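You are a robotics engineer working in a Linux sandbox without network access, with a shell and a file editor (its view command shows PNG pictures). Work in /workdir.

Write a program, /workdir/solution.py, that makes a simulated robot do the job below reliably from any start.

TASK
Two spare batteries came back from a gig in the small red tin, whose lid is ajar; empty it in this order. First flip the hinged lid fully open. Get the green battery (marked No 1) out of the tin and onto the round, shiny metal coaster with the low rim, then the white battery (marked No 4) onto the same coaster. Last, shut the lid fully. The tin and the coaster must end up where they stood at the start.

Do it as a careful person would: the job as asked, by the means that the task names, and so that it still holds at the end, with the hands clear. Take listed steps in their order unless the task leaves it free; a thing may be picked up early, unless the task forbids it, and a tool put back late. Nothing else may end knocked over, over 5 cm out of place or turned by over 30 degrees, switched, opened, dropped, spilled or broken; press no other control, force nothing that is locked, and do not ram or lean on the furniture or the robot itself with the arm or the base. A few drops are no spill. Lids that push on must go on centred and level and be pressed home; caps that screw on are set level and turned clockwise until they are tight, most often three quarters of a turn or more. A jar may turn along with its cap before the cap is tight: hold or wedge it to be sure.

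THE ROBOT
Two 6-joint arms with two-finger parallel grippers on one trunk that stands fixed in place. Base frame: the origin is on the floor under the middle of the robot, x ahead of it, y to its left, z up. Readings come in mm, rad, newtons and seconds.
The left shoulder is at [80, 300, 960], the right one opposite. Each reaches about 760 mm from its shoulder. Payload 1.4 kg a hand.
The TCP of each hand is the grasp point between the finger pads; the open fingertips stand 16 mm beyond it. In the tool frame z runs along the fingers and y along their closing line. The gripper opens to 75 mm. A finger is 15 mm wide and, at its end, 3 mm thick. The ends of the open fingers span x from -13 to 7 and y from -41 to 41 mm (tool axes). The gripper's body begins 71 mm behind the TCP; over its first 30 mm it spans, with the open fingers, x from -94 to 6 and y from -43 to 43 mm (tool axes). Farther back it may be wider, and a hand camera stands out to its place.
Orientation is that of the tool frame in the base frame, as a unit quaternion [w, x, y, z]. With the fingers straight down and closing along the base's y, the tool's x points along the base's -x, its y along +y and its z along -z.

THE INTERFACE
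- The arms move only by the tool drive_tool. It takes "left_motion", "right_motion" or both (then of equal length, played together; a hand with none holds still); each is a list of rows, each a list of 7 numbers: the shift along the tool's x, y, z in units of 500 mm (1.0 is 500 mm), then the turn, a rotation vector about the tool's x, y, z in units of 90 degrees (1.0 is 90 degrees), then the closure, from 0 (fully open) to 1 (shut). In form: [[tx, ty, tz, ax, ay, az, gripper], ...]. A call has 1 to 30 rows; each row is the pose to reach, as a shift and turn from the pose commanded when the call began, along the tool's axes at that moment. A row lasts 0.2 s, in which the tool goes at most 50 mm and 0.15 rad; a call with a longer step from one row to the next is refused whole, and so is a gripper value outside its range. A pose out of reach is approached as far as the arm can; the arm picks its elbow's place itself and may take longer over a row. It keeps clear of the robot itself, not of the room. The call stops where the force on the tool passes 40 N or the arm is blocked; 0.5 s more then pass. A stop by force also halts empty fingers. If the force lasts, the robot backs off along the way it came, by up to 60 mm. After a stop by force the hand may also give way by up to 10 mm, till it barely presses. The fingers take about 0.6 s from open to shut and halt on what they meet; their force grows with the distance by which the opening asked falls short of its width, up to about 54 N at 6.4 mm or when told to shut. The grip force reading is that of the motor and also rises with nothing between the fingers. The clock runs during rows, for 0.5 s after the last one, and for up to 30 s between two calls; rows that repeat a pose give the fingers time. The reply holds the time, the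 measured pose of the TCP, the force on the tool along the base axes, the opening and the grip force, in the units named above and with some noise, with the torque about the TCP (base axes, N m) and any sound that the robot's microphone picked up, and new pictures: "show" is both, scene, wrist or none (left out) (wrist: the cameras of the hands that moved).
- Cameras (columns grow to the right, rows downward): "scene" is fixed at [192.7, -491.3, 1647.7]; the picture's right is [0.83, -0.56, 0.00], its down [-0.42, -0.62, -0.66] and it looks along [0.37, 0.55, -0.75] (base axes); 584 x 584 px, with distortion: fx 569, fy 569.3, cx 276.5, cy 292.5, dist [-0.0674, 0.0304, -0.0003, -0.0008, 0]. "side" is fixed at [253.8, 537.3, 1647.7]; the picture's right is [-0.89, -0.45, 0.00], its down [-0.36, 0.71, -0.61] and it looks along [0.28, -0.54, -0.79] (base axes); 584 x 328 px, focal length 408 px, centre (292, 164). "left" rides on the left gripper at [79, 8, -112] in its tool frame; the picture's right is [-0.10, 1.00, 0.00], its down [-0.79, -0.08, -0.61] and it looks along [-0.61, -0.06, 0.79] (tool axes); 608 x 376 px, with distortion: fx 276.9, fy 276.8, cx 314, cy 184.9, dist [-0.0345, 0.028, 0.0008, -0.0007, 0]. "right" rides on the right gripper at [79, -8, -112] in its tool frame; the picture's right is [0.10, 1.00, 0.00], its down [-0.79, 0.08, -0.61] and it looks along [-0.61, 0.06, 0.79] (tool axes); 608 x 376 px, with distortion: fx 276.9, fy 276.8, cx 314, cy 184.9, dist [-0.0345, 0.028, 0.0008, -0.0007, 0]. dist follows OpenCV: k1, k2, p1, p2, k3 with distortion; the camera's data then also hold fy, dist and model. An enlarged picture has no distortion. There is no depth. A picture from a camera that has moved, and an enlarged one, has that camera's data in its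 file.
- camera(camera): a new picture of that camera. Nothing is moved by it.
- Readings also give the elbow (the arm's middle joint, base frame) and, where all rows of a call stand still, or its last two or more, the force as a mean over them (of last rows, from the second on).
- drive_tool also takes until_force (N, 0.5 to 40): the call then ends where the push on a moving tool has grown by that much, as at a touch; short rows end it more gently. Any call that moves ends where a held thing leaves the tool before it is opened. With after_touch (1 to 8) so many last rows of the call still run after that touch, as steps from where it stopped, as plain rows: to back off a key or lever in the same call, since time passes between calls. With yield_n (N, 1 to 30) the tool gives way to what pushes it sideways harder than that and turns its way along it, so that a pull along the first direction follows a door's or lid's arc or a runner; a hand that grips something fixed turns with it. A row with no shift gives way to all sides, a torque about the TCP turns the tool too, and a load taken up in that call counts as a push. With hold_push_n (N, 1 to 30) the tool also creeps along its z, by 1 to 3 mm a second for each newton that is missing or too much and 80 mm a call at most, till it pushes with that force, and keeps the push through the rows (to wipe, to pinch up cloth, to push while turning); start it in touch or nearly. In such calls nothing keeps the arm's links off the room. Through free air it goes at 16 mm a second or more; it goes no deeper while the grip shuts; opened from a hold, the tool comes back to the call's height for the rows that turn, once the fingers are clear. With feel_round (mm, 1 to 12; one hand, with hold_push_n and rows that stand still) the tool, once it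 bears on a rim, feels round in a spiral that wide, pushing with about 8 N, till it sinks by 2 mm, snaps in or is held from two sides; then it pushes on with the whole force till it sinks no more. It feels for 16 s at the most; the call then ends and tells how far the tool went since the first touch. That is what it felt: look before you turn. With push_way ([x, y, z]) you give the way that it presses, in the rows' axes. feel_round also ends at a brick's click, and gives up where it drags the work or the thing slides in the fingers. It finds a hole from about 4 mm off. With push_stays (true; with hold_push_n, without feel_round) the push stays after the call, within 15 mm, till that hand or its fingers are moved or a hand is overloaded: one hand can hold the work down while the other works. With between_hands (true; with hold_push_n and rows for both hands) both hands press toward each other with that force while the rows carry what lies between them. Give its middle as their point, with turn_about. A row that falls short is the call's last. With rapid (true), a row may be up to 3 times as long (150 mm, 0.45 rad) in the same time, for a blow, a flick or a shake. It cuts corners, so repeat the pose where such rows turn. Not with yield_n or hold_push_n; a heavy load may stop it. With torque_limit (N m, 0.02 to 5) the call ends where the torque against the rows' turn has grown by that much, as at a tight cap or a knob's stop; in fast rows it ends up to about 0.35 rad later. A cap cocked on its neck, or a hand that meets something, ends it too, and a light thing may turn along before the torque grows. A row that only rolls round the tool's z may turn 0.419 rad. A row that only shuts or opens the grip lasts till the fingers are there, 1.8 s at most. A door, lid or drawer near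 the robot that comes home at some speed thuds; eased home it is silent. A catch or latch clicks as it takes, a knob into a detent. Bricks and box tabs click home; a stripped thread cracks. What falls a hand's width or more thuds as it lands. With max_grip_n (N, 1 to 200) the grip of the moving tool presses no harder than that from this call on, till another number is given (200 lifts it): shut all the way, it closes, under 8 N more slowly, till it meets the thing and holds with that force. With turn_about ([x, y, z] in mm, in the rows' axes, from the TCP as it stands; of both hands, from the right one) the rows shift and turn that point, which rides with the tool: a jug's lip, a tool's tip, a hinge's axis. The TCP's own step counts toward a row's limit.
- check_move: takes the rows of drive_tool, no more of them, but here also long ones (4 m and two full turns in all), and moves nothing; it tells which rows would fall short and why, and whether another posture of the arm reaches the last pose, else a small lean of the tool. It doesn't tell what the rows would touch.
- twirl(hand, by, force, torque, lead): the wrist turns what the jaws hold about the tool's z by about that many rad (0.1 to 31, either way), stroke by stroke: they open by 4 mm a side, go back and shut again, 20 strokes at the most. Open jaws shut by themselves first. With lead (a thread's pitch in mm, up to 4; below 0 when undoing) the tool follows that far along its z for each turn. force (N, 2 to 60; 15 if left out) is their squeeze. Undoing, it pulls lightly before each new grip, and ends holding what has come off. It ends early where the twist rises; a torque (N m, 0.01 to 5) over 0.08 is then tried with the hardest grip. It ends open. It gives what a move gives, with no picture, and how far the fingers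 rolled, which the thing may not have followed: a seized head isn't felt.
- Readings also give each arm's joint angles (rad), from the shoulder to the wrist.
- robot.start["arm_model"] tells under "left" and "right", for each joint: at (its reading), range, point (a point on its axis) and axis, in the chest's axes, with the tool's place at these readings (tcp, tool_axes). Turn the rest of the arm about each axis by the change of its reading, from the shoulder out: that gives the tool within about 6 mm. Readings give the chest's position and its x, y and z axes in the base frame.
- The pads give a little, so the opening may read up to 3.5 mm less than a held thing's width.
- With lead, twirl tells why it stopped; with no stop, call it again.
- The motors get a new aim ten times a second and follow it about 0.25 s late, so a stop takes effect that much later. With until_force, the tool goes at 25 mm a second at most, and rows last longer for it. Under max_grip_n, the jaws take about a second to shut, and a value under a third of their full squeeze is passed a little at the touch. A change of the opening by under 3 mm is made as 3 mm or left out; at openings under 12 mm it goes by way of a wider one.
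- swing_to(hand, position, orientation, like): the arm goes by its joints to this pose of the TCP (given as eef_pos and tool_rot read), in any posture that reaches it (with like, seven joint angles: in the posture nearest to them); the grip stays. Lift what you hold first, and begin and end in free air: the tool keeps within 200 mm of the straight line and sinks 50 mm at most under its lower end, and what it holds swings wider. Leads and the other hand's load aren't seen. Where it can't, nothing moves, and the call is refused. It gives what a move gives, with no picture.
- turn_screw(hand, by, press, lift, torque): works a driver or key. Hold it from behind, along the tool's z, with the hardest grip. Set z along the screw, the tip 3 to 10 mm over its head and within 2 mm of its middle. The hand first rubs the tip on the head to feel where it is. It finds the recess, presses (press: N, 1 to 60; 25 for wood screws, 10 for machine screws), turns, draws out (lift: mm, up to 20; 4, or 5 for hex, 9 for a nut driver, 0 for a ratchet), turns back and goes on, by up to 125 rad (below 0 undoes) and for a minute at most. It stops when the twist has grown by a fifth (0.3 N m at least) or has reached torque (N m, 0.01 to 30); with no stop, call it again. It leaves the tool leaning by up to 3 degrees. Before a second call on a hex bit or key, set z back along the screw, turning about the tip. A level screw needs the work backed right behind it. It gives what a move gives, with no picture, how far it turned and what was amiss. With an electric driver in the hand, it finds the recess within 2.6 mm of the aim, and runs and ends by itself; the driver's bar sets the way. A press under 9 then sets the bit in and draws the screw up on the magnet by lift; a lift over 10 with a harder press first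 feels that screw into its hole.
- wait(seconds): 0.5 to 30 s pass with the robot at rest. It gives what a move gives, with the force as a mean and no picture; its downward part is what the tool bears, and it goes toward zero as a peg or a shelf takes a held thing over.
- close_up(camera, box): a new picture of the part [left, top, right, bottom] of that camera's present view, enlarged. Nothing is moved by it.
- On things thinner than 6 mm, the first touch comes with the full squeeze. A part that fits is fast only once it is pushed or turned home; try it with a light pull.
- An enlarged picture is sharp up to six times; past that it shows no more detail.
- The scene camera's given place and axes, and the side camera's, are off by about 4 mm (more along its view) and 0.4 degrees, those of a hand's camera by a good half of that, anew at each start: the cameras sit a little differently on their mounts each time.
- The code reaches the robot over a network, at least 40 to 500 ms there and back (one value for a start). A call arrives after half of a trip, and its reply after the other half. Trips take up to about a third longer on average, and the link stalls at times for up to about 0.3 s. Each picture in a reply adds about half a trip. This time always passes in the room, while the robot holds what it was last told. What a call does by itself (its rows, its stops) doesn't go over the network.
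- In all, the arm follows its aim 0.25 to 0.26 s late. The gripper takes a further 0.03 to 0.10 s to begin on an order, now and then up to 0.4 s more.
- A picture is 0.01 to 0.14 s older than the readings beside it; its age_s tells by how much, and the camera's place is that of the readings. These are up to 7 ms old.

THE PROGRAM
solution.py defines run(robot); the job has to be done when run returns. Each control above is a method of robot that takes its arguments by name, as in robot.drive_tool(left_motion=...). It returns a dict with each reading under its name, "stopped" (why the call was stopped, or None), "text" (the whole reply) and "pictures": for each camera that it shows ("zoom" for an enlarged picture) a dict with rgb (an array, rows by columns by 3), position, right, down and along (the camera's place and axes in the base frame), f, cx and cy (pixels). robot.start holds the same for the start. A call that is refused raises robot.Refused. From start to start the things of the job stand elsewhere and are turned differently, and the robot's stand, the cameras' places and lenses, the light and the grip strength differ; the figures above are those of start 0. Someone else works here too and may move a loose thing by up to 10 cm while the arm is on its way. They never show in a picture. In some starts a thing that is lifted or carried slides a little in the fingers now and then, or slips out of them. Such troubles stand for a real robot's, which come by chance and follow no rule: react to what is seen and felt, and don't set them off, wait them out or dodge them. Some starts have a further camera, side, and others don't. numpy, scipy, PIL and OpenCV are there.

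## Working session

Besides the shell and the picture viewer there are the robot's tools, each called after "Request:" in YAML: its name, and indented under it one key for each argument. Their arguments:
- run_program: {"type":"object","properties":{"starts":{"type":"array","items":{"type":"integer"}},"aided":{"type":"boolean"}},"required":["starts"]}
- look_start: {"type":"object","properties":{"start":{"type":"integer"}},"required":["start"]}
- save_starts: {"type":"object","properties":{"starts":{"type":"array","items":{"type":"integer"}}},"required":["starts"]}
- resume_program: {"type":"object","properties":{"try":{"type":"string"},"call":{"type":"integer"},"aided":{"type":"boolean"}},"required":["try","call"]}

Start 0 reads:
t: 0.0
left_eef_pos: [396.7, 302.9, 885.9]
left_tool_rot: [0.0, 0.0, 1.0, 0.003]
left_force: [-0.7, -0.3, -0.1]
left_torque: [0.01, -0.01, 0.0]
left_width: 75.0
left_finger_force: 0.0
left_joint angles: [-0.005, 0.466, 0.0, 1.625, 1.051, 1.576, -0.005]
left_elbow: [199.0, 300.9, 1196.1]
right_eef_pos: [397.0, -298.3, 885.0]
right_tool_rot: [0.001, -0.004, 1.0, 0.004]
right_force: [0.3, 1.0, 0.7]
right_torque: [0.04, -0.01, 0.03]
right_width: 75.0
right_finger_force: 0.0
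right_joint angles: [0.002, 0.466, 0.0, 1.63, 1.045, 1.562, -0.005]
right_elbow: [197.9, -300.0, 1195.8]
chest position: [0.1, -0.0, 960.1]
chest axes: [[1.0, 0.0, 0.0], [0.0, 1.0, 0.0], [0.0, 0.0, 1.0]]
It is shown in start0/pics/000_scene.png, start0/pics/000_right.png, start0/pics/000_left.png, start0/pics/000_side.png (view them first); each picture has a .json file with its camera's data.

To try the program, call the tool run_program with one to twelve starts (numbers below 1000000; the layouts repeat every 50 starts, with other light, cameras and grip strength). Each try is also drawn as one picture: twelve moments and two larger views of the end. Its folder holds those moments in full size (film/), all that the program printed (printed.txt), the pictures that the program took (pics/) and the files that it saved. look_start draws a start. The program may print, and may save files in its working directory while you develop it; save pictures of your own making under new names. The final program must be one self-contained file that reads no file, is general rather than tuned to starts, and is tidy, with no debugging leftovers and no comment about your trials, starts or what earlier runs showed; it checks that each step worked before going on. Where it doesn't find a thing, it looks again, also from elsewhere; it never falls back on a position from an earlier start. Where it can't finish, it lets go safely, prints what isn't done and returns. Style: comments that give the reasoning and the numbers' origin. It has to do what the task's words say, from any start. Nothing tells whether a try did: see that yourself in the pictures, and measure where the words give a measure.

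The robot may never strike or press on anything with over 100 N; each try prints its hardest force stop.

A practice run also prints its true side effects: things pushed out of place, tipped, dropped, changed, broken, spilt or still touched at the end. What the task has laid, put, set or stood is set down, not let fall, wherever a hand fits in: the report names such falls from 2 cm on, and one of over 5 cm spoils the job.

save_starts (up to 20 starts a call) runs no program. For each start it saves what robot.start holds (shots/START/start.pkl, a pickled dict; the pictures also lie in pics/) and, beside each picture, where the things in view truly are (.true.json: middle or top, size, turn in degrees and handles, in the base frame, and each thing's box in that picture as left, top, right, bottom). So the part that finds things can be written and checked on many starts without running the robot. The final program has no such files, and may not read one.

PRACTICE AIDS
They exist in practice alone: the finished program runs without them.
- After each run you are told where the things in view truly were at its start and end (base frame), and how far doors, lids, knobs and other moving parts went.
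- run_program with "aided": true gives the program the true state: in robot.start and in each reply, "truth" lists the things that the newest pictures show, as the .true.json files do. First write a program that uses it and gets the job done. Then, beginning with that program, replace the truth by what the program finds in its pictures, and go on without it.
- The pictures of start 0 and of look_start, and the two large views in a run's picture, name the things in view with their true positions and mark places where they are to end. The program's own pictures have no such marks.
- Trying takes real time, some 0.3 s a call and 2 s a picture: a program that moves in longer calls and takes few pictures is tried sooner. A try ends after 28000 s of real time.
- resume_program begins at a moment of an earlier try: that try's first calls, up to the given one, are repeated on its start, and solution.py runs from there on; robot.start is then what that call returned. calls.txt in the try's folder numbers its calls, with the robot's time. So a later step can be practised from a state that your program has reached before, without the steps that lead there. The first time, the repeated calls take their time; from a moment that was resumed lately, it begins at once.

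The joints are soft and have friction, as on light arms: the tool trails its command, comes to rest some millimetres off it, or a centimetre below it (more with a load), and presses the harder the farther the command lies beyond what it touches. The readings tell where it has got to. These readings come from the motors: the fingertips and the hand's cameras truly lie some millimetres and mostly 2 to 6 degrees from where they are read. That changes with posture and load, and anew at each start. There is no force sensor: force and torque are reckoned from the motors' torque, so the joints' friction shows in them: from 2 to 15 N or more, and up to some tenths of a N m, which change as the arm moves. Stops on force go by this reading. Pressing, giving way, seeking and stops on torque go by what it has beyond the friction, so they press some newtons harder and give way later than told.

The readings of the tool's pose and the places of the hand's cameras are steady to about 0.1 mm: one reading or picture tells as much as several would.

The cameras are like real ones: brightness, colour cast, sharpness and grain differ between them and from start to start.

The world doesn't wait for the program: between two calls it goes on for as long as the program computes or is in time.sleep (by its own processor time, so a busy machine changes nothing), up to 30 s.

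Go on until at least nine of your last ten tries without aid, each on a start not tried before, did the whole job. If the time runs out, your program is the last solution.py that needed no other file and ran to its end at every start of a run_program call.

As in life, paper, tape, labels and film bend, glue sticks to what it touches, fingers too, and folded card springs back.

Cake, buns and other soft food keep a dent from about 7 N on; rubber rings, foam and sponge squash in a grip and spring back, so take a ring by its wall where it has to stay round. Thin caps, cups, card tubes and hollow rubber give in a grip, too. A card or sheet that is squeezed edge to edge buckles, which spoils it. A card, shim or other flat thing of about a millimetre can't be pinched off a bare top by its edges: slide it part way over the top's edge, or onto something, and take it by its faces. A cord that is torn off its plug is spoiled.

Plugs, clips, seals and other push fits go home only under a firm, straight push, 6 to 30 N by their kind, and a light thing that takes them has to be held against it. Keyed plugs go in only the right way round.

```bash
cd /workdir; ls -laR . | head -50; cat start0/pics/*.json | head -150; nproc; python3 -V
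```

```text
.:
total 16
drwxr-xr-x  4 agent agent 4096 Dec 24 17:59 .
drwxr-xr-x 22 root  root  4096 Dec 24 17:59 ..
drwxr-xr-x  2 agent agent 4096 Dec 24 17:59 pics
drwxr-xr-x  3 agent agent 4096 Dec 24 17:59 start0

./pics:
total 8
drwxr-xr-x 2 agent agent 4096 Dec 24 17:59 .
drwxr-xr-x 4 agent agent 4096 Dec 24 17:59 ..

./start0:
total 12
drwxr-xr-x 3 agent agent 4096 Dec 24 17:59 .
drwxr-xr-x 4 agent agent 4096 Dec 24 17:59 ..
drwxr-xr-x 2 agent agent 4096 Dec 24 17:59 pics

./start0/pics:
total 1432
drwxr-xr-x 2 agent agent   4096 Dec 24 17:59 .
drwxr-xr-x 3 agent agent   4096 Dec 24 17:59 ..
-rw-r--r-- 1 agent agent    273 Jan  1  1970 000_left.json
-rw-r--r-- 1 agent agent 269088 Jan  1  1970 000_left.png
-rw-r--r-- 1 agent agent    273 Jan  1  1970 000_right.json
-rw-r--r-- 1 agent agent 249993 Jan  1  1970 000_right.png
-rw-r--r-- 1 agent agent    275 Jan  1  1970 000_scene.json
-rw-r--r-- 1 agent agent 573744 Jan  1  1970 000_scene.png
-rw-r--r-- 1 agent agent    197 Jan  1  1970 000_side.json
-rw-r--r-- 1 agent agent 336326 Jan  1  1970 000_side.png
{"position": [317.7, 309.4, 998.9], "right": [0.098, 0.9952, 0.0053], "down": [0.7871, -0.0807, 0.6116], "along": [0.6091, -0.0558, -0.7911], "f": 276.9, "cx": 314.0, "cy": 184.9, "fy": 276.8, "dist": [-0.0345, 0.028, 0.0008, -0.0007, 0], "model": "radial", "age_s": 0.092}{"position": [317.0, -307.5, 997.1], "right": [-0.1039, 0.9946, 0.007], "down": [0.7853, 0.0778, 0.6142], "along": [0.6103, 0.0692, -0.7891], "f": 276.9, "cx": 314.0, "cy": 184.9, "fy": 276.8, "dist": [-0.0345, 0.028, 0.0008, -0.0007, 0], "model": "radial", "age_s": 0.117}{"position": [192.7, -491.3, 1647.7], "right": [0.8281, -0.5606, 0.0], "down": [-0.422, -0.6234, -0.6583], "along": [0.369, 0.5451, -0.7528], "f": 569.0, "cx": 276.5, "cy": 292.5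, "fy": 569.3, "dist": [-0.0674, 0.0304, -0.0003, -0.0008, 0], "model": "radial", "age_s": 0.113}{"position": [253.8, 537.3, 1647.7], "right": [-0.8926, -0.4509, 0.0], "down": [-0.3573, 0.7072, -0.6101], "along": [0.2751, -0.5445, -0.7923], "f": 408.1, "cx": 292.0, "cy": 164.0, "age_s": 0.124}2
Python 3.13.15
```

View /workdir/start0/pics/000_scene.png

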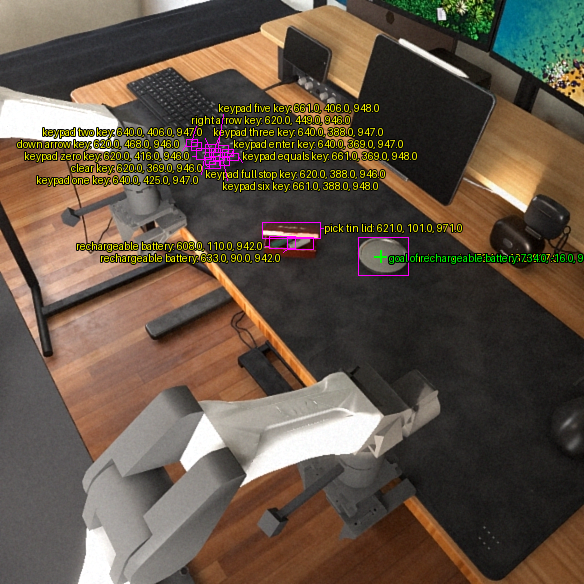

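View /workdir/start0/pics/000_right.png

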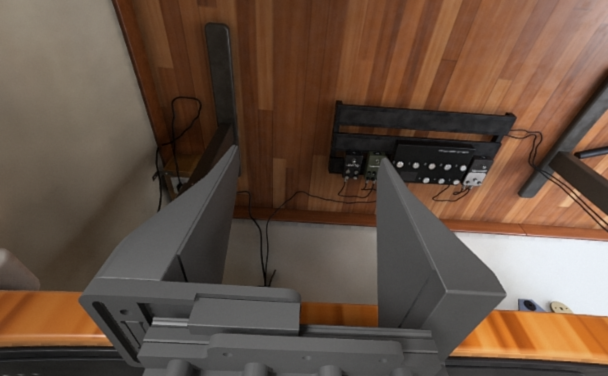

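View /workdir/start0/pics/000_left.png

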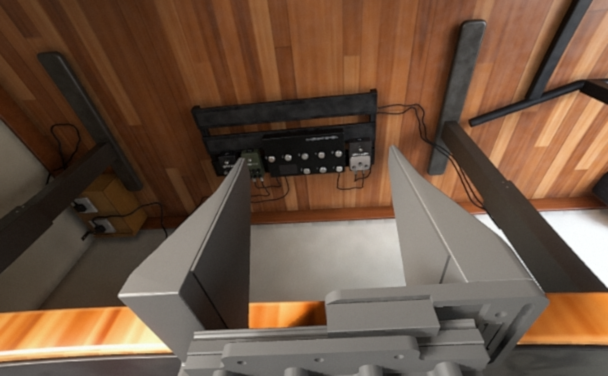

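View /workdir/start0/pics/000_side.png

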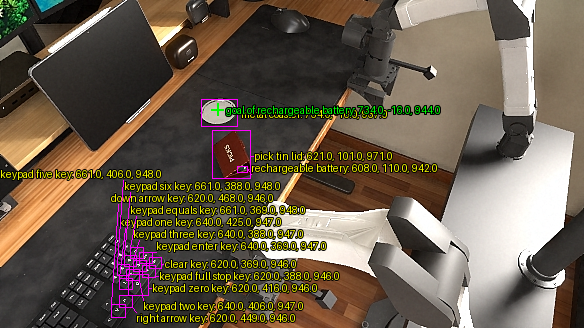

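Request:
save_starts:
  starts: [0,1,2,3,4,5,6,7,8,9,10,11,12,13,14,15,16,17,18,19]

```text
shots/0: start.pkl, pics/000_scene.true.json, pics/000_right.true.json, pics/000_left.true.json, pics/000_side.true.json
shots/1: start.pkl, pics/000_scene.true.json, pics/000_right.true.json, pics/000_left.true.json, pics/000_side.true.json
shots/2: start.pkl, pics/000_scene.true.json, pics/000_right.true.json, pics/000_left.true.json, pics/000_side.true.json
shots/3: start.pkl, pics/000_scene.true.json, pics/000_right.true.json, pics/000_left.true.json, pics/000_side.true.json
shots/4: start.pkl, pics/000_scene.true.json, pics/000_right.true.json, pics/000_left.true.json, pics/000_side.true.json
shots/5: start.pkl, pics/000_scene.true.json, pics/000_right.true.json, pics/000_left.true.json, pics/000_side.true.json
shots/6: start.pkl, pics/000_scene.true.json, pics/000_right.true.json, pics/000_left.true.json, pics/000_side.true.json
shots/7: start.pkl, pics/000_scene.true.json, pics/000_right.true.json, pics/000_left.true.json, pics/000_side.true.json
shots/8: start.pkl, pics/000_scene.true.json, pics/000_right.true.json, pics/000_left.true.json, pics/000_side.true.json
shots/9: start.pkl, pics/000_scene.true.json, pics/000_right.true.json, pics/000_left.true.json, pics/000_side.true.json
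shots/10: start.pkl, pics/000_scene.true.json, pics/000_right.true.json, pics/000_left.true.json, pics/000_side.true.json
shots/11: start.pkl, pics/000_scene.true.json, pics/000_right.true.json, pics/000_left.true.json, pics/000_side.true.json
shots/12: start.pkl, pics/000_scene.true.json, pics/000_right.true.json, pics/000_left.true.json, pics/000_side.true.json
shots/13: start.pkl, pics/000_scene.true.json, pics/000_right.true.json, pics/000_left.true.json, pics/000_side.true.json
shots/14: start.pkl, pics/000_scene.true.json, pics/000_right.true.json, pics/000_left.true.json, pics/000_side.true.json
shots/15: start.pkl, pics/000_scene.true.json, pics/000_right.true.json, pics/000_left.true.json, pics/000_side.true.json
shots/16: start.pkl, pics/000_scene.true.json, pics/000_right.true.json, pics/000_left.true.json, pics/000_side.true.json
shots/17: start.pkl, pics/000_scene.true.json, pics/000_right.true.json, pics/000_left.true.json, pics/000_side.true.json
shots/18: start.pkl, pics/000_scene.true.json, pics/000_right.true.json, pics/000_left.true.json, pics/000_side.true.json
shots/19: start.pkl, pics/000_scene.true.json, pics/000_right.true.json, pics/000_left.true.json, pics/000_side.true.json
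```

Request:
save_starts:
  starts: [20,21,22,23,24,25,26,27,28,29,30,31,32,33,34,35,36,37,38,39]

```text
shots/20: start.pkl, pics/000_scene.true.json, pics/000_right.true.json, pics/000_left.true.json, pics/000_side.true.json
shots/21: start.pkl, pics/000_scene.true.json, pics/000_right.true.json, pics/000_left.true.json, pics/000_side.true.json
shots/22: start.pkl, pics/000_scene.true.json, pics/000_right.true.json, pics/000_left.true.json, pics/000_side.true.json
shots/23: start.pkl, pics/000_scene.true.json, pics/000_right.true.json, pics/000_left.true.json, pics/000_side.true.json
shots/24: start.pkl, pics/000_scene.true.json, pics/000_right.true.json, pics/000_left.true.json, pics/000_side.true.json
shots/25: start.pkl, pics/000_scene.true.json, pics/000_right.true.json, pics/000_left.true.json, pics/000_side.true.json
shots/26: start.pkl, pics/000_scene.true.json, pics/000_right.true.json, pics/000_left.true.json, pics/000_side.true.json
shots/27: start.pkl, pics/000_scene.true.json, pics/000_right.true.json, pics/000_left.true.json, pics/000_side.true.json
shots/28: start.pkl, pics/000_scene.true.json, pics/000_right.true.json, pics/000_left.true.json, pics/000_side.true.json
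shots/29: start.pkl, pics/000_scene.true.json, pics/000_right.true.json, pics/000_left.true.json, pics/000_side.true.json
shots/30: start.pkl, pics/000_scene.true.json, pics/000_right.true.json, pics/000_left.true.json, pics/000_side.true.json
shots/31: start.pkl, pics/000_scene.true.json, pics/000_right.true.json, pics/000_left.true.json, pics/000_side.true.json
shots/32: start.pkl, pics/000_scene.true.json, pics/000_right.true.json, pics/000_left.true.json, pics/000_side.true.json
shots/33: start.pkl, pics/000_scene.true.json, pics/000_right.true.json, pics/000_left.true.json, pics/000_side.true.json
shots/34: start.pkl, pics/000_scene.true.json, pics/000_right.true.json, pics/000_left.true.json, pics/000_side.true.json
shots/35: start.pkl, pics/000_scene.true.json, pics/000_right.true.json, pics/000_left.true.json, pics/000_side.true.json
shots/36: start.pkl, pics/000_scene.true.json, pics/000_right.true.json, pics/000_left.true.json, pics/000_side.true.json
shots/37: start.pkl, pics/000_scene.true.json, pics/000_right.true.json, pics/000_left.true.json, pics/000_side.true.json
shots/38: start.pkl, pics/000_scene.true.json, pics/000_right.true.json, pics/000_left.true.json, pics/000_side.true.json
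shots/39: start.pkl, pics/000_scene.true.json, pics/000_right.true.json, pics/000_left.true.json, pics/000_side.true.json
```

```bash
cd /workdir; ls -R shots/0 shots/1; cat shots/0/pics/000_scene.true.json; python3 -c "
import pickle
s=pickle.load(open('shots/0/start.pkl','rb'))
for k,v in s.items():
    if k=='pictures':
        for c,p in v.items(): print(c,{a:(b.shape if hasattr(b,'shape') else b) for a,b in p.items()})
    else: print(k,repr(v))
"
```

```text
shots/0:
pics
start.pkl

shots/0/pics:
000_left.json
000_left.png
000_left.true.json
000_right.json
000_right.png
000_right.true.json
000_scene.json
000_scene.png
000_scene.true.json
000_side.json
000_side.png
000_side.true.json

shots/1:
pics
start.pkl

shots/1/pics:
000_left.json
000_left.png
000_left.true.json
000_right.json
000_right.png
000_right.true.json
000_scene.json
000_scene.png
000_scene.true.json
000_side.json
000_side.png
000_side.true.json
{"time_s": 0.0, "things": [{"name": "pick tin lid", "centre": [621.0, 101.0, 971.0], "handles": [[603.0, 80.0, 987.0]], "moves": "turns", "axis": [-0.77, 0.64, 0.0], "pivot": [641.0, 125.0, 954.0], "now": 29.6, "shut_open": [0.0, 115.0], "box": [262, 222, 320, 238]}, {"name": "rechargeable battery", "centre": [608.0, 110.0, 942.0], "size": [14.0, 50.0, 14.0], "yaw": -90.0, "tilt": 0, "foot_top_z": [935.0, 949.0], "box": [269, 236, 295, 248]}, {"name": "metal coaster", "centre": [734.0, -16.0, 937.0], "size": [86.0, 86.0, 8.0], "yaw": 169.0, "tilt": 0, "foot_top_z": [933.0, 941.0], "box": [358, 237, 408, 275]}, {"name": "rechargeable battery", "centre": [633.0, 90.0, 942.0], "size": [14.0, 50.0, 14.0], "yaw": -90.0, "tilt": 0, "foot_top_z": [935.0, 949.0], "box": [287, 237, 313, 249]}, {"name": "clear key", "centre": [620.0, 369.0, 946.0], "handles": [[620.0,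 369.0, 948.0]], "moves": "slides", "axis": [0.06, 0.0, -1.0], "now": -0.0, "shut_open": [0.0, 2.0], "box": [209, 161, 220, 168]}, {"name": "keypad full stop key", "centre": [620.0, 388.0, 946.0], "handles": [[620.0, 388.0, 948.0]], "moves": "slides", "axis": [0.06, 0.0, -1.0], "now": -0.0, "shut_open": [0.0, 2.0], "box": [205, 157, 215, 164]}, {"name": "keypad zero key", "centre": [620.0, 416.0, 946.0], "handles": [[620.0, 416.0, 948.0]], "moves": "slides", "axis": [0.06, 0.0, -1.0], "now": -0.0, "shut_open": [0.0, 2.0], "box": [196, 148, 211, 159]}, {"name": "keypad enter key", "centre": [640.0, 369.0, 947.0], "handles": [[640.0, 369.0, 949.0]], "moves": "slides", "axis": [0.06, 0.0, -1.0], "now": -0.0, "shut_open": [0.0, 2.0], "box": [219, 157, 229, 165]}, {"name": "keypad three key", "centre": [640.0, 388.0, 947.0], "handles": [[640.0, 388.0, 949.0]], "moves": "slides", "axis": [0.06, 0.0, -1.0], "now": -0.0, "shut_open": [0.0, 2.0], "box": [213, 152, 224, 160]}, {"name": "keypad two key", "centre": [640.0, 406.0, 947.0], "handles": [[640.0, 406.0, 949.0]], "moves": "slides", "axis": [0.06, 0.0, -1.0], "now": -0.0, "shut_open": [0.0, 2.0], "box": [209, 148, 220, 156]}, {"name": "right arrow key", "centre": [620.0, 449.0, 946.0], "handles": [[620.0, 449.0, 948.0]], "moves": "slides", "axis": [0.06, 0.0, -1.0], "now": -0.0, "shut_open": [0.0, 2.0], "box": [191, 142, 201, 150]}, {"name": "keypad one key", "centre": [640.0, 425.0, 947.0], "handles": [[640.0, 425.0, 949.0]], "moves": "slides", "axis": [0.06, 0.0, -1.0], "now": -0.0, "shut_open": [0.0, 2.0], "box": [205, 144, 215, 152]}, {"name": "keypad equals key", "centre": [661.0, 369.0, 948.0], "handles": [[661.0, 369.0, 950.0]], "moves": "slides", "axis": [0.06, 0.0, -1.0], "now": -0.0, "shut_open": [0.0, 2.0], "box":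 [227, 153, 238, 160]}, {"name": "down arrow key", "centre": [620.0, 468.0, 946.0], "handles": [[620.0, 468.0, 948.0]], "moves": "slides", "axis": [0.06, 0.0, -1.0], "now": -0.0, "shut_open": [0.0, 2.0], "box": [186, 139, 197, 146]}, {"name": "keypad six key", "centre": [661.0, 388.0, 948.0], "handles": [[661.0, 388.0, 950.0]], "moves": "slides", "axis": [0.06, 0.0, -1.0], "now": -0.0, "shut_open": [0.0, 2.0], "box": [222, 149, 233, 156]}, {"name": "keypad five key", "centre": [661.0, 406.0, 948.0], "handles": [[661.0, 406.0, 950.0]], "moves": "slides", "axis": [0.06, 0.0, -1.0], "now": -0.0, "shut_open": [0.0, 2.0], "box": [218, 145, 228, 152]}]}stopped None
text 't: 0.0\nleft_eef_pos: [396.7, 302.9, 885.9]\nleft_tool_rot: [0.0, 0.0, 1.0, 0.003]\nleft_force: [-0.7, -0.3, -0.1]\nleft_torque: [0.01, -0.01, 0.0]\nleft_width: 75.0\nleft_finger_force: 0.0\nleft_joint angles: [-0.005, 0.466, 0.0, 1.625, 1.051, 1.576, -0.005]\nleft_elbow: [199.0, 300.9, 1196.1]\nright_eef_pos: [397.0, -298.3, 885.0]\nright_tool_rot: [0.001, -0.004, 1.0, 0.004]\nright_force: [0.3, 1.0, 0.7]\nright_torque: [0.04, -0.01, 0.03]\nright_width: 75.0\nright_finger_force: 0.0\nright_joint angles: [0.002, 0.466, 0.0, 1.63, 1.045, 1.562, -0.005]\nright_elbow: [197.9, -300.0, 1195.8]\nchest position: [0.1, -0.0, 960.1]\nchest axes: [[1.0, 0.0, 0.0], [0.0, 1.0, 0.0], [0.0, 0.0, 1.0]]'
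t 0.0
left_eef_pos [396.7, 302.9, 885.9]
left_tool_rot [0.0, 0.0, 1.0, 0.003]
left_force [-0.7, -0.3, -0.1]
left_torque [0.01, -0.01, 0.0]
left_width 75.0
left_finger_force 0.0
left_joint angles [-0.005, 0.466, 0.0, 1.625, 1.051, 1.576, -0.005]
left_elbow [199.0, 300.9, 1196.1]
right_eef_pos [397.0, -298.3, 885.0]
right_tool_rot [0.001, -0.004, 1.0, 0.004]
right_force [0.3, 1.0, 0.7]
right_torque [0.04, -0.01, 0.03]
right_width 75.0
right_finger_force 0.0
right_joint angles [0.002, 0.466, 0.0, 1.63, 1.045, 1.562, -0.005]
right_elbow [197.9, -300.0, 1195.8]
chest position [0.1, -0.0, 960.1]
chest axes [[1.0, 0.0, 0.0], [0.0, 1.0, 0.0], [0.0, 0.0, 1.0]]
scene {'position': (3,), 'right': (3,), 'down': (3,), 'along': (3,), 'f': 569.0, 'cx': 276.5, 'cy': 292.5, 'fy': 569.3, 'dist': (5,), 'model': 'radial', 'age_s': 0.113, 'rgb': (584, 584, 3)}
right {'position': (3,), 'right': (3,), 'down': (3,), 'along': (3,), 'f': 276.9, 'cx': 314.0, 'cy': 184.9, 'fy': 276.8, 'dist': (5,), 'model': 'radial', 'age_s': 0.117, 'rgb': (376, 608, 3)}
left {'position': (3,), 'right': (3,), 'down': (3,), 'along': (3,), 'f': 276.9, 'cx': 314.0, 'cy': 184.9, 'fy': 276.8, 'dist': (5,), 'model': 'radial', 'age_s': 0.092, 'rgb': (376, 608, 3)}
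side {'position': (3,), 'right': (3,), 'down': (3,), 'along': (3,), 'f': 408.1, 'cx': 292.0, 'cy': 164.0, 'age_s': 0.124, 'rgb': (328, 584, 3)}
arm_model {'left': {'at': [-0.00506, 0.46565, 0.0, 1.62525, 1.05139, 1.57673, -0.00454], 'range': [[-2.58309, 3.01942], [-1.53589, 2.05949], [0.0, 0.0], [0.03491, 3.05433], [-1.53589, 1.53589], [0.03491, 3.10669], [-2.05949, 2.05949]], 'point': [[60.0, 300.0, -40.9], [80.0, 300.1, 0.0], [80.0, 300.1, 0.0], [198.6, 300.7, 235.9], [441.0, 301.9, 166.2], [480.4, 302.1, 92.1], [440.9, 302.1, 56.9]], 'axis': [[0.0, 0.0, -1.0], [-0.0051, 1.0, 0.0], [0.0, 0.0, 0.0], [-0.0051, 1.0, 0.0], [-0.0051, 1.0, 0.0], [1.0, 0.0051, -0.0008], [0.0008, -0.006, 1.0]], 'slides': [False, False, False, False, False, False, False], 'tcp': [396.8, 302.9, -74.1], 'tool_axes': [[-1.0, -0.0005, 0.0008], [-0.0005, 1.0, 0.006], [-0.0008, 0.006, -1.0]]}, 'right': {'at': [0.00175, 0.46548, 0.0, 1.62944, 1.04545, 1.56259, -0.00559], 'range': [[-2.58309, 3.01942], [-1.53589, 2.05949], [0.0, 0.0], [0.03491, 3.05433], [-1.53589, 1.53589], [0.03491, 3.10669], [-2.05949, 2.05949]], 'point': [[60.0, -300.0, -40.9], [80.0, -299.9, 0.0], [80.0, -299.9, 0.0], [198.5, -299.7, 235.9], [440.6, -299.3, 165.2], [480.2, -299.2, 91.3], [440.8, -299.0, 55.9]], 'axis': [[0.0, 0.0, 1.0], [-0.0018, 1.0, 0.0], [0.0, 0.0, 0.0], [-0.0018, 1.0, 0.0], [-0.0018, 1.0, 0.0], [-1.0, -0.0018, -0.0012], [0.0012, 0.0081, -1.0]], 'slides': [False, False, False, False, False, False, False], 'tcp': [396.9, -298.3, -75.1], 'tool_axes': [[-1.0, -0.0074, -0.0012], [-0.0075, 0.9999, 0.0081], [0.0012, 0.0081, -1.0]]}}
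```

Request:
save_starts:
  starts: [40,41,42,43,44,45,46,47,48,49]

```text
shots/40: start.pkl, pics/000_scene.true.json, pics/000_right.true.json, pics/000_left.true.json, pics/000_side.true.json
shots/41: start.pkl, pics/000_scene.true.json, pics/000_right.true.json, pics/000_left.true.json, pics/000_side.true.json
shots/42: start.pkl, pics/000_scene.true.json, pics/000_right.true.json, pics/000_left.true.json, pics/000_side.true.json
shots/43: start.pkl, pics/000_scene.true.json, pics/000_right.true.json, pics/000_left.true.json, pics/000_side.true.json
shots/44: start.pkl, pics/000_scene.true.json, pics/000_right.true.json, pics/000_left.true.json, pics/000_side.true.json
shots/45: start.pkl, pics/000_scene.true.json, pics/000_right.true.json, pics/000_left.true.json, pics/000_side.true.json
shots/46: start.pkl, pics/000_scene.true.json, pics/000_right.true.json, pics/000_left.true.json, pics/000_side.true.json
shots/47: start.pkl, pics/000_scene.true.json, pics/000_right.true.json, pics/000_left.true.json, pics/000_side.true.json
shots/48: start.pkl, pics/000_scene.true.json, pics/000_right.true.json, pics/000_left.true.json, pics/000_side.true.json
shots/49: start.pkl, pics/000_scene.true.json, pics/000_right.true.json, pics/000_left.true.json, pics/000_side.true.json
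```

```bash
cd /workdir; cat > summ.py <<'E'
import json,pickle,sys,glob,os,numpy as np
for s in range(50):
    if not os.path.exists(f'shots/{s}'): continue
    st=pickle.load(open(f'shots/{s}/start.pkl','rb'))
    th={}
    for f in glob.glob(f'shots/{s}/pics/*.true.json'):
        for t in json.load(open(f))['things']:
            if 'key' in t['name']: continue
            th[(t['name'],tuple(t['centre']))]=t
    out=f"{s:2d} {'S' if 'side' in st['pictures'] else ' '} "
    for k,t in sorted(th.items()):
        if 'lid' in t['name']:
            h=np.array(t['handles'][0])-np.array(t['pivot'])
            out+=f" lid piv{t['pivot']} front {np.degrees(np.arctan2(h[1],h[0])):.0f} now {t['now']} {t['shut_open']}"
        elif 'batt' in t['name']: out+=f" b{t['centre']} y{t['yaw']}"
        else: out+=f" {t['name']}{t['centre']}"
    print(out.replace('.0',''), st['left_eef_pos'], st['chest position'],st['pictures']['scene']['position'])
E
python3 summ.py
```

```text
 0 S  metal coaster[734, -16, 937] lid piv[641, 125, 954] front -130 now 29.6 [0, 115] b[608, 110, 942] y-90 b[633, 90, 942] y-90 [396.7, 302.9, 885.9] [0.1, -0.0, 960.1] [ 192.7 -491.3 1647.7]
 1 S  metal coaster[777, -55, 937] mouse pad[685, -301, 934] lid piv[641, 125, 954] front -130 now 29.6 [0, 115] b[608, 110, 942] y-90 b[633, 90, 942] y-90 [393.6, 299.7, 890.6] [-0.0, 0.1, 960.0] [ 656.1 -524.8 1742.1]
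 2 S  metal coaster[760, -3, 937] mouse pad[685, -301, 934] lid piv[641, 125, 954] front -130 now 29.5 [0, 115] b[608, 110, 942] y-90 b[633, 89, 942] y-90 [401.5, 301.2, 890.8] [0.0, -0.0, 960.0] [ 201.7  482.8 1663.3]
 3 S  metal coaster[745, -70, 937] lid piv[641, 25, 954] front -130 now 29.6 [0, 115] b[608, 10, 942] y-90 b[633, -10, 942] y-90 [394.1, 299.7, 887.4] [-0.1, 0.1, 960.2] [ 128.7 -518.  1575.9]
 4 S  metal coaster[488, -80, 937] lid piv[591, 75, 954] front -130 now 29.6 [0, 115] b[558, 60, 942] y-90 b[583, 40, 942] y-90 [306.0, 302.1, 885.4] [-0.1, 0.1, 959.9] [ 685.5 -730.3 1406.7]
 5 S  metal coaster[575, -51, 937] lid piv[541, 125, 954] front -130 now 29.6 [0, 115] b[508, 110, 942] y-90 b[533, 90, 942] y-90 [292.2, 375.2, 883.9] [0.2, -0.0, 960.0] [-112.2 -682.9 1251.7]
 6 S  metal coaster[559, -34, 937] lid piv[541, 125, 954] front -130 now 29.5 [0, 115] b[508, 110, 942] y-90 b[533, 89, 942] y-90 [296.8, 377.0, 886.5] [-0.0, -0.3, 959.9] [ 955.5 -693.5 1272.3]
 7 S  metal coaster[737, -31, 937] mouse pad[685, -301, 934] lid piv[641, 125, 954] front -130 now 29.6 [0, 115] b[608, 110, 942] y-90 b[633, 90, 942] y-90 [398.1, 299.3, 888.7] [0.0, 0.3, 960.1] [ 349.9 -582.4 1642.9]
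 8 S  desk mat[582, 163, 931] metal coaster[565, 0, 937] mouse pad[585, -251, 934] pick tin[520, 150, 943] lid piv[541, 175, 954] front -130 now 29.6 [0, 115] b[508, 160, 942] y-90 b[533, 140, 942] y-90 [299.9, 246.4, 885.3] [-0.0, 0.0, 960.0] [ 253.6 -346.2 1845.6]
 9 S  metal coaster[580, -15, 937] lid piv[591, 125, 954] front -130 now 29.6 [0, 115] b[558, 110, 942] y-90 b[583, 90, 942] y-90 [306.8, 300.0, 884.9] [0.0, 0.3, 960.1] [ -11.8 -695.2 1912.7]
10 S  metal coaster[775, -147, 937] lid piv[641, 25, 954] front -130 now 29.6 [0, 115] b[608, 10, 942] y-90 b[633, -10, 942] y-90 [397.7, 300.1, 888.8] [0.1, 0.1, 959.9] [ 963.3 -681.7 1416.9]
11 S  metal coaster[681, -46, 937] mouse pad[635, -301, 934] lid piv[591, 125, 954] front -130 now 29.6 [0, 115] b[558, 110, 942] y-90 b[583, 90, 942] y-90 [305.2, 298.2, 884.3] [-0.0, -0.1, 960.0] [ 553.5 -672.3 1612.4]
12 S  metal coaster[752, -3, 937] lid piv[641, 125, 954] front -130 now 29.6 [0, 115] b[608, 110, 942] y-90 b[633, 90, 942] y-90 [397.5, 301.2, 885.7] [0.1, -0.0, 960.1] [-106.7  649.  1817.8]
13 S  metal coaster[703, 39, 937] lid piv[591, 125, 954] front -130 now 29.6 [0, 115] b[558, 110, 942] y-90 b[583, 90, 942] y-90 [306.3, 301.8, 885.8] [0.0, 0.1, 960.2] [-145.6  473.3 1975.4]
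14 S  metal coaster[448, -48, 937] lid piv[491, 125, 954] front -130 now 29.6 [0, 115] b[458, 110, 942] y-90 b[483, 90, 942] y-90 [314.4, 299.7, 1033.1] [0.0, 0.1, 960.1] [ 650.3 -683.4 1623.2]
15 S  desk mat[582, 63, 931] metal coaster[567, -63, 937] mouse[650, -473, 958] mouse pad[585, -351, 934] pick tin[520, 50, 943] lid piv[541, 75, 954] front -130 now 29.6 [0, 115] b[508, 60, 942] y-90 b[533, 40, 942] y-90 scroll wheel[686, -480, 965] [298.4, 244.1, 884.6] [-0.1, 0.1, 960.0] [ 628.7  696.4 1360. ]
16 S  metal coaster[500, 16, 937] lid piv[541, 175, 954] front -130 now 29.6 [0, 115] b[508, 160, 942] y-90 [291.9, 377.7, 884.7] [-0.0, 0.2, 960.1] [ 118.8  508.  1743.1]
17 S  metal coaster[522, -20, 937] lid piv[541, 125, 954] front -130 now 29.6 [0, 115] b[508, 110, 942] y-90 b[533, 90, 942] y-90 [292.7, 378.9, 884.2] [0.0, 0.1, 960.1] [  67.8 -523.5 1706.3]
18 S  metal coaster[679, -73, 937] lid piv[591, 75, 954] front -130 now 29.6 [0, 115] b[558, 60, 942] y-90 b[583, 40, 942] y-90 [305.7, 300.4, 884.7] [0.2, -0.2, 960.0] [ 300.6 -671.  1574.1]
19 S  metal coaster[546, -39, 937] mouse pad[635, -301, 934] lid piv[591, 125, 954] front -130 now 29.6 [0, 115] b[558, 110, 942] y-90 b[583, 90, 942] y-90 [306.7, 300.3, 885.0] [0.2, -0.1, 960.0] [-213.4  490.2 1921.3]
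20 S  metal coaster[637, -72, 937] lid piv[591, 75, 954] front -130 now 29.6 [0, 115] b[558, 60, 942] y-90 b[583, 40, 942] y-90 [305.8, 300.5, 885.1] [0.1, 0.1, 960.1] [  55.6 -478.5 1627.4]
21 S  metal coaster[780, -126, 937] lid piv[641, 25, 954] front -130 now 29.6 [0, 115] b[608, 10, 942] y-90 b[633, -11, 942] y-90 [401.0, 300.0, 890.3] [0.0, -0.0, 960.3] [ 446.3 -807.9 1315. ]
22 S  metal coaster[465, -43, 937] lid piv[541, 125, 954] front -130 now 29.6 [0, 115] b[508, 110, 942] y-90 b[533, 90, 942] y-90 [292.6, 378.0, 884.2] [-0.1, -0.0, 959.9] [ 166.2 -658.5 1620.1]
23 S  metal coaster[779, -122, 937] lid piv[641, 25, 954] front -130 now 29.6 [0, 115] b[608, 10, 942] y-90 b[633, -10, 942] y-90 [397.5, 299.2, 886.8] [0.0, -0.1, 960.0] [ 800.4 -706.1 1499.9]
24 S  metal coaster[528, -96, 937] lid piv[591, 75, 954] front -130 now 29.6 [0, 115] b[558, 60, 942] y-90 b[583, 40, 942] y-90 [306.9, 300.8, 884.9] [0.1, -0.0, 960.0] [ 918.6 -615.3 1390.5]
25 S  metal coaster[711, -79, 937] lid piv[591, 75, 954] front -130 now 29.6 [0, 115] b[558, 60, 942] y-90 b[583, 40, 942] y-90 [306.8, 300.5, 885.1] [-0.0, 0.0, 960.0] [ 315.9 -509.2 1748.5]
26 S  metal coaster[780, -130, 937] mouse pad[685, -401, 934] lid piv[641, 25, 954] front -130 now 29.6 [0, 115] b[608, 10, 942] y-90 b[633, -10, 942] y-90 [398.4, 300.9, 886.5] [-0.2, -0.0, 960.0] [ 466.5  715.7 1527.8]
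27 S  metal coaster[635, -40, 937] lid piv[591, 125, 954] front -130 now 29.6 [0, 115] b[558, 110, 942] y-90 b[583, 90, 942] y-90 [303.0, 301.5, 889.7] [-0.0, 0.1, 959.9] [ 463.3 -614.  1667.9]
28 S  metal coaster[461, -78, 937] lid piv[491, 75, 954] front -130 now 29.6 [0, 115] b[458, 60, 942] y-90 b[483, 40, 942] y-90 [305.9, 302.5, 1033.4] [0.1, -0.2, 959.7] [ 418.1 -757.4 1627.4]
29 S  metal coaster[470, -39, 937] lid piv[541, 125, 954] front -130 now 29.5 [0, 115] b[508, 111, 942] y-90 b[533, 90, 942] y-90 [293.1, 378.5, 885.0] [0.1, 0.1, 960.1] [ 953.1 -666.3 1260.8]
30 S  desk mat[582, 163, 931] metal coaster[561, 6, 937] mouse pad[585, -251, 934] pick tin[520, 150, 943] lid piv[541, 175, 954] front -130 now 29.6 [0, 115] b[508, 160, 942] y-90 b[533, 140, 942] y-90 [299.7, 244.6, 885.0] [0.0, -0.2, 960.1] [ 341.2 -613.4 1702.2]
31 S  desk mat[532, 163, 931] metal coaster[469, -3, 937] pick tin[470, 150, 943] lid piv[491, 175, 954] front -130 now 29.6 [0, 115] b[458, 160, 942] y-90 b[483, 140, 942] y-90 [306.3, 302.4, 1033.2] [0.0, -0.2, 960.0] [ 344.   749.1 1315.7]
32 S  metal coaster[682, -103, 937] lid piv[591, 75, 954] front -130 now 29.6 [0, 115] b[558, 60, 942] y-90 b[583, 40, 942] y-90 [306.9, 299.5, 884.3] [-0.0, 0.0, 960.1] [ 238.4 -756.8 1384.8]
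33 S  metal coaster[430, -64, 937] lid piv[541, 125, 954] front -130 now 29.4 [0, 115] b[508, 110, 942] y-90 b[533, 89, 942] y-90 [296.4, 376.2, 886.7] [0.2, -0.1, 960.1] [ 151.8 -546.6 1721.9]
34 S  metal coaster[671, -91, 937] lid piv[591, 75, 954] front -130 now 29.6 [0, 115] b[558, 60, 942] y-90 b[583, 40, 942] y-90 [308.5, 297.1, 886.1] [0.1, 0.0, 960.0] [ 477.2  833.4 1263.5]
35 S  metal coaster[764, -7, 937] mouse pad[685, -301, 934] lid piv[641, 125, 954] front -130 now 29.5 [0, 115] b[608, 110, 942] y-90 b[633, 89, 942] y-90 [397.8, 299.2, 887.0] [0.1, 0.0, 959.9] [ 412.2 -583.3 1670.7]
36 S  metal coaster[489, -24, 937] pick tin[470, 100, 943] lid piv[491, 125, 954] front -130 now 29.6 [0, 115] b[458, 110, 942] y-90 b[483, 90, 942] y-90 [305.5, 299.9, 1033.4] [-0.1, -0.1, 960.1] [ 642.6  695.6 1347. ]
37 S  metal coaster[643, -111, 937] lid piv[591, 75, 954] front -130 now 29.6 [0, 115] b[558, 60, 942] y-90 b[583, 40, 942] y-90 [306.9, 301.8, 885.0] [0.1, -0.0, 960.0] [ 171.4 -741.9 1354.4]
38 S  metal coaster[451, -35, 937] pick tin[520, 100, 943] lid piv[541, 124, 954] front -131 now 29.4 [0, 115] b[508, 111, 942] y-90 b[533, 90, 942] y-90 [304.3, 246.1, 889.5] [-0.1, -0.1, 959.9] [ 845.6 -644.9 1476.6]
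39 S  metal coaster[562, -45, 937] mouse pad[585, -301, 934] pick tin[520, 100, 943] lid piv[541, 125, 954] front -130 now 29.5 [0, 115] b[508, 111, 942] y-90 b[533, 90, 942] y-90 [301.9, 243.8, 887.3] [-0.1, -0.1, 960.0] [ 442.8 -639.2 1684.3]
40 S  metal coaster[703, -99, 937] lid piv[591, 75, 954] front -130 now 29.6 [0, 115] b[558, 60, 942] y-90 b[583, 40, 942] y-90 [305.9, 301.5, 885.2] [-0.1, 0.1, 960.0] [ 157.9 -477.4 1700.5]
41 S  metal coaster[680, 24, 937] mouse pad[635, -251, 934] pick tin[570, 150, 943] lid piv[591, 175, 954] front -130 now 29.6 [0, 115] b[558, 160, 942] y-90 b[583, 140, 942] y-90 [306.6, 299.4, 885.3] [0.0, 0.0, 960.0] [ 972.9 -658.1 1407.6]
42 S  metal coaster[550, -33, 937] mouse pad[585, -301, 934] pick tin[520, 100, 943] lid piv[541, 125, 954] front -130 now 29.6 [0, 115] b[508, 110, 942] y-90 b[533, 90, 942] y-90 [295.9, 244.7, 886.5] [-0.1, -0.1, 960.1] [ 366.3 -561.2 1747.3]
43 S  metal coaster[538, -74, 937] lid piv[541, 75, 954] front -130 now 29.6 [0, 115] b[508, 60, 942] y-90 b[533, 40, 942] y-90 [293.5, 375.8, 884.6] [-0.1, -0.0, 960.0] [  79.1 -652.4 1577.8]
44 S  metal coaster[734, -53, 937] lid piv[591, 125, 954] front -130 now 29.6 [0, 115] b[558, 110, 942] y-90 b[583, 90, 942] y-90 [305.2, 300.0, 884.6] [0.1, 0.0, 960.0] [ 790.8 -692.1 1560.1]
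45 S  metal coaster[676, -101, 937] lid piv[591, 75, 954] front -130 now 29.6 [0, 115] b[558, 60, 942] y-90 b[583, 40, 942] y-90 [305.8, 300.3, 885.3] [-0.0, 0.0, 960.0] [ 243.4 -639.  1584.7]
46 S  metal coaster[760, -11, 937] mouse pad[685, -301, 934] lid piv[641, 125, 954] front -130 now 29.6 [0, 115] b[608, 110, 942] y-90 b[633, 90, 942] y-90 [393.2, 297.7, 889.9] [-0.2, -0.0, 960.0] [ 202.8 -488.9 1657.3]
47 S  metal coaster[443, -38, 937] pick tin[520, 100, 943] lid piv[541, 125, 954] front -130 now 29.6 [0, 115] b[508, 110, 942] y-90 b[533, 90, 942] y-90 [299.8, 246.9, 884.5] [0.2, -0.1, 960.1] [ 866.1 -590.8 1521.8]
48 S  metal coaster[767, 9, 937] mouse pad[685, -301, 934] pick tin[620, 100, 943] lid piv[641, 125, 954] front -130 now 29.6 [0, 115] b[608, 110, 942] y-90 b[633, 90, 942] y-90 [397.7, 301.0, 885.8] [-0.1, 0.0, 959.9] [ 564.5  836.3 1227.4]
49 S  metal coaster[733, -85, 937] lid piv[641, 25, 954] front -130 now 29.6 [0, 115] b[608, 10, 942] y-90 b[633, -10, 942] y-90 [395.6, 300.3, 885.7] [0.0, -0.2, 960.0] [ 771.3 -757.4 1383.4]
```

```bash
cd /workdir; cat > mont.py <<'E'
import json,pickle,sys,numpy as np,cv2
from PIL import Image
def crop(s,cam):
    st=pickle.load(open(f'shots/{s}/start.pkl','rb'))
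    p=st['pictures'][cam]
    th=json.load(open(f'shots/{s}/pics/000_scene.true.json'))['things']+json.load(open(f'shots/{s}/pics/000_side.true.json'))['things']
    c=np.array([t for t in th if 'lid' in t['name']][0]['centre'])+[0,0,-15]
    d=c-p['position']; u=p['cx']+p['f']*d@p['right']/(d@p['along']); v=p['cy']+p['f']*d@p['down']/(d@p['along'])
    r=p['f']*80/(d@p['along'])
    M=np.array([[150/r,0,150-u*150/r],[0,150/r,150-v*150/r]])
    im=cv2.warpAffine(p['rgb'],M,(300,300),flags=cv2.INTER_CUBIC)
    cv2.putText(im,str(s),(5,20),0,0.7,(255,255,0),2)
    return im
ims=[crop(s,'scene') for s in range(20)]
Image.fromarray(np.vstack([np.hstack(ims[i*5:i*5+5]) for i in range(4)])).save('m1.png')
ims=[]
for s in [1,2,5,6,9,10,14,15,22,28,33,34]:
    st=pickle.load(open(f'shots/{s}/start.pkl','rb'))
    print(st['pictures']['scene']['rgb'].shape,st['pictures']['scene']['f'],st['pictures']['left']['f'],st['pictures']['left']['rgb'].shape)
    ims.append(cv2.resize(st['pictures']['scene']['rgb'],(450,450),interpolation=cv2.INTER_AREA))
Image.fromarray(np.vstack([np.hstack(ims[i*4:i*4+4]) for i in range(3)])).save('m2.png')
E
python3 mont.py; grep -h -o '{"name": "pick tin",[^}]*}' shots/*/pics/*.true.json | head -3;  grep -h -o '{"name": "desk mat",[^}]*}' shots/*/pics/*.true.json | head -3; grep -h -o '{"name": "mouse pad",[^}]*}' shots/*/pics/*.true.json | head -3
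```

```text
(584, 584, 3) 756.6 276.9 (376, 608, 3)
(584, 584, 3) 688.3 276.9 (376, 608, 3)
(584, 584, 3) 756.6 276.9 (376, 608, 3)
(584, 584, 3) 756.6 276.9 (376, 608, 3)
(584, 584, 3) 756.6 276.9 (376, 608, 3)
(584, 584, 3) 742.0 276.9 (376, 608, 3)
(584, 584, 3) 756.6 276.9 (376, 608, 3)
(584, 584, 3) 756.6 276.9 (376, 608, 3)
(584, 584, 3) 543.2 276.9 (376, 608, 3)
(584, 584, 3) 756.6 276.9 (376, 608, 3)
(584, 584, 3) 547.7 276.9 (376, 608, 3)
(584, 584, 3) 756.6 276.9 (376, 608, 3)
{"name": "pick tin", "centre": [520.0, 50.0, 943.0], "size": [90.0, 60.0, 20.0], "yaw": -40.0, "tilt": 0, "foot_top_z": [933.0, 953.0]}
{"name": "pick tin", "centre": [520.0, 50.0, 943.0], "size": [90.0, 60.0, 20.0], "yaw": -40.0, "tilt": 0, "foot_top_z": [933.0, 953.0]}
{"name": "pick tin", "centre": [520.0, 50.0, 943.0], "size": [90.0, 60.0, 20.0], "yaw": -40.0, "tilt": 0, "foot_top_z": [933.0, 953.0], "box": [147, 448, 256, 499]}
{"name": "desk mat", "centre": [582.0, 63.0, 931.0], "size": [1215.0, 390.0, 3.0], "yaw": -90.0, "tilt": 0, "foot_top_z": [930.0, 933.0], "box": [-9, 343, 636, 386]}
{"name": "desk mat", "centre": [582.0, 63.0, 931.0], "size": [1215.0, 390.0, 3.0], "yaw": -90.0, "tilt": 0, "foot_top_z": [930.0, 933.0], "box": [-8, 347, 636, 386]}
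{"name": "desk mat", "centre": [582.0, 63.0, 931.0], "size": [1215.0, 390.0, 3.0], "yaw": -90.0, "tilt": 0, "foot_top_z": [930.0, 933.0], "box": [-37, 278, 432, 605]}
{"name": "mouse pad", "centre": [685.0, -301.0, 934.0], "size": [375.0, 380.0, 2.0], "yaw": -90.0, "tilt": 0, "foot_top_z": [933.0, 935.0]}
{"name": "mouse pad", "centre": [685.0, -301.0, 934.0], "size": [375.0, 380.0, 2.0], "yaw": -90.0, "tilt": 0, "foot_top_z": [933.0, 935.0], "box": [-9, 329, 561, 386]}
{"name": "mouse pad", "centre": [685.0, -301.0, 934.0], "size": [375.0, 380.0, 2.0], "yaw": -90.0, "tilt": 0, "foot_top_z": [933.0, 935.0], "box": [155, 441, 527, 605]}
```

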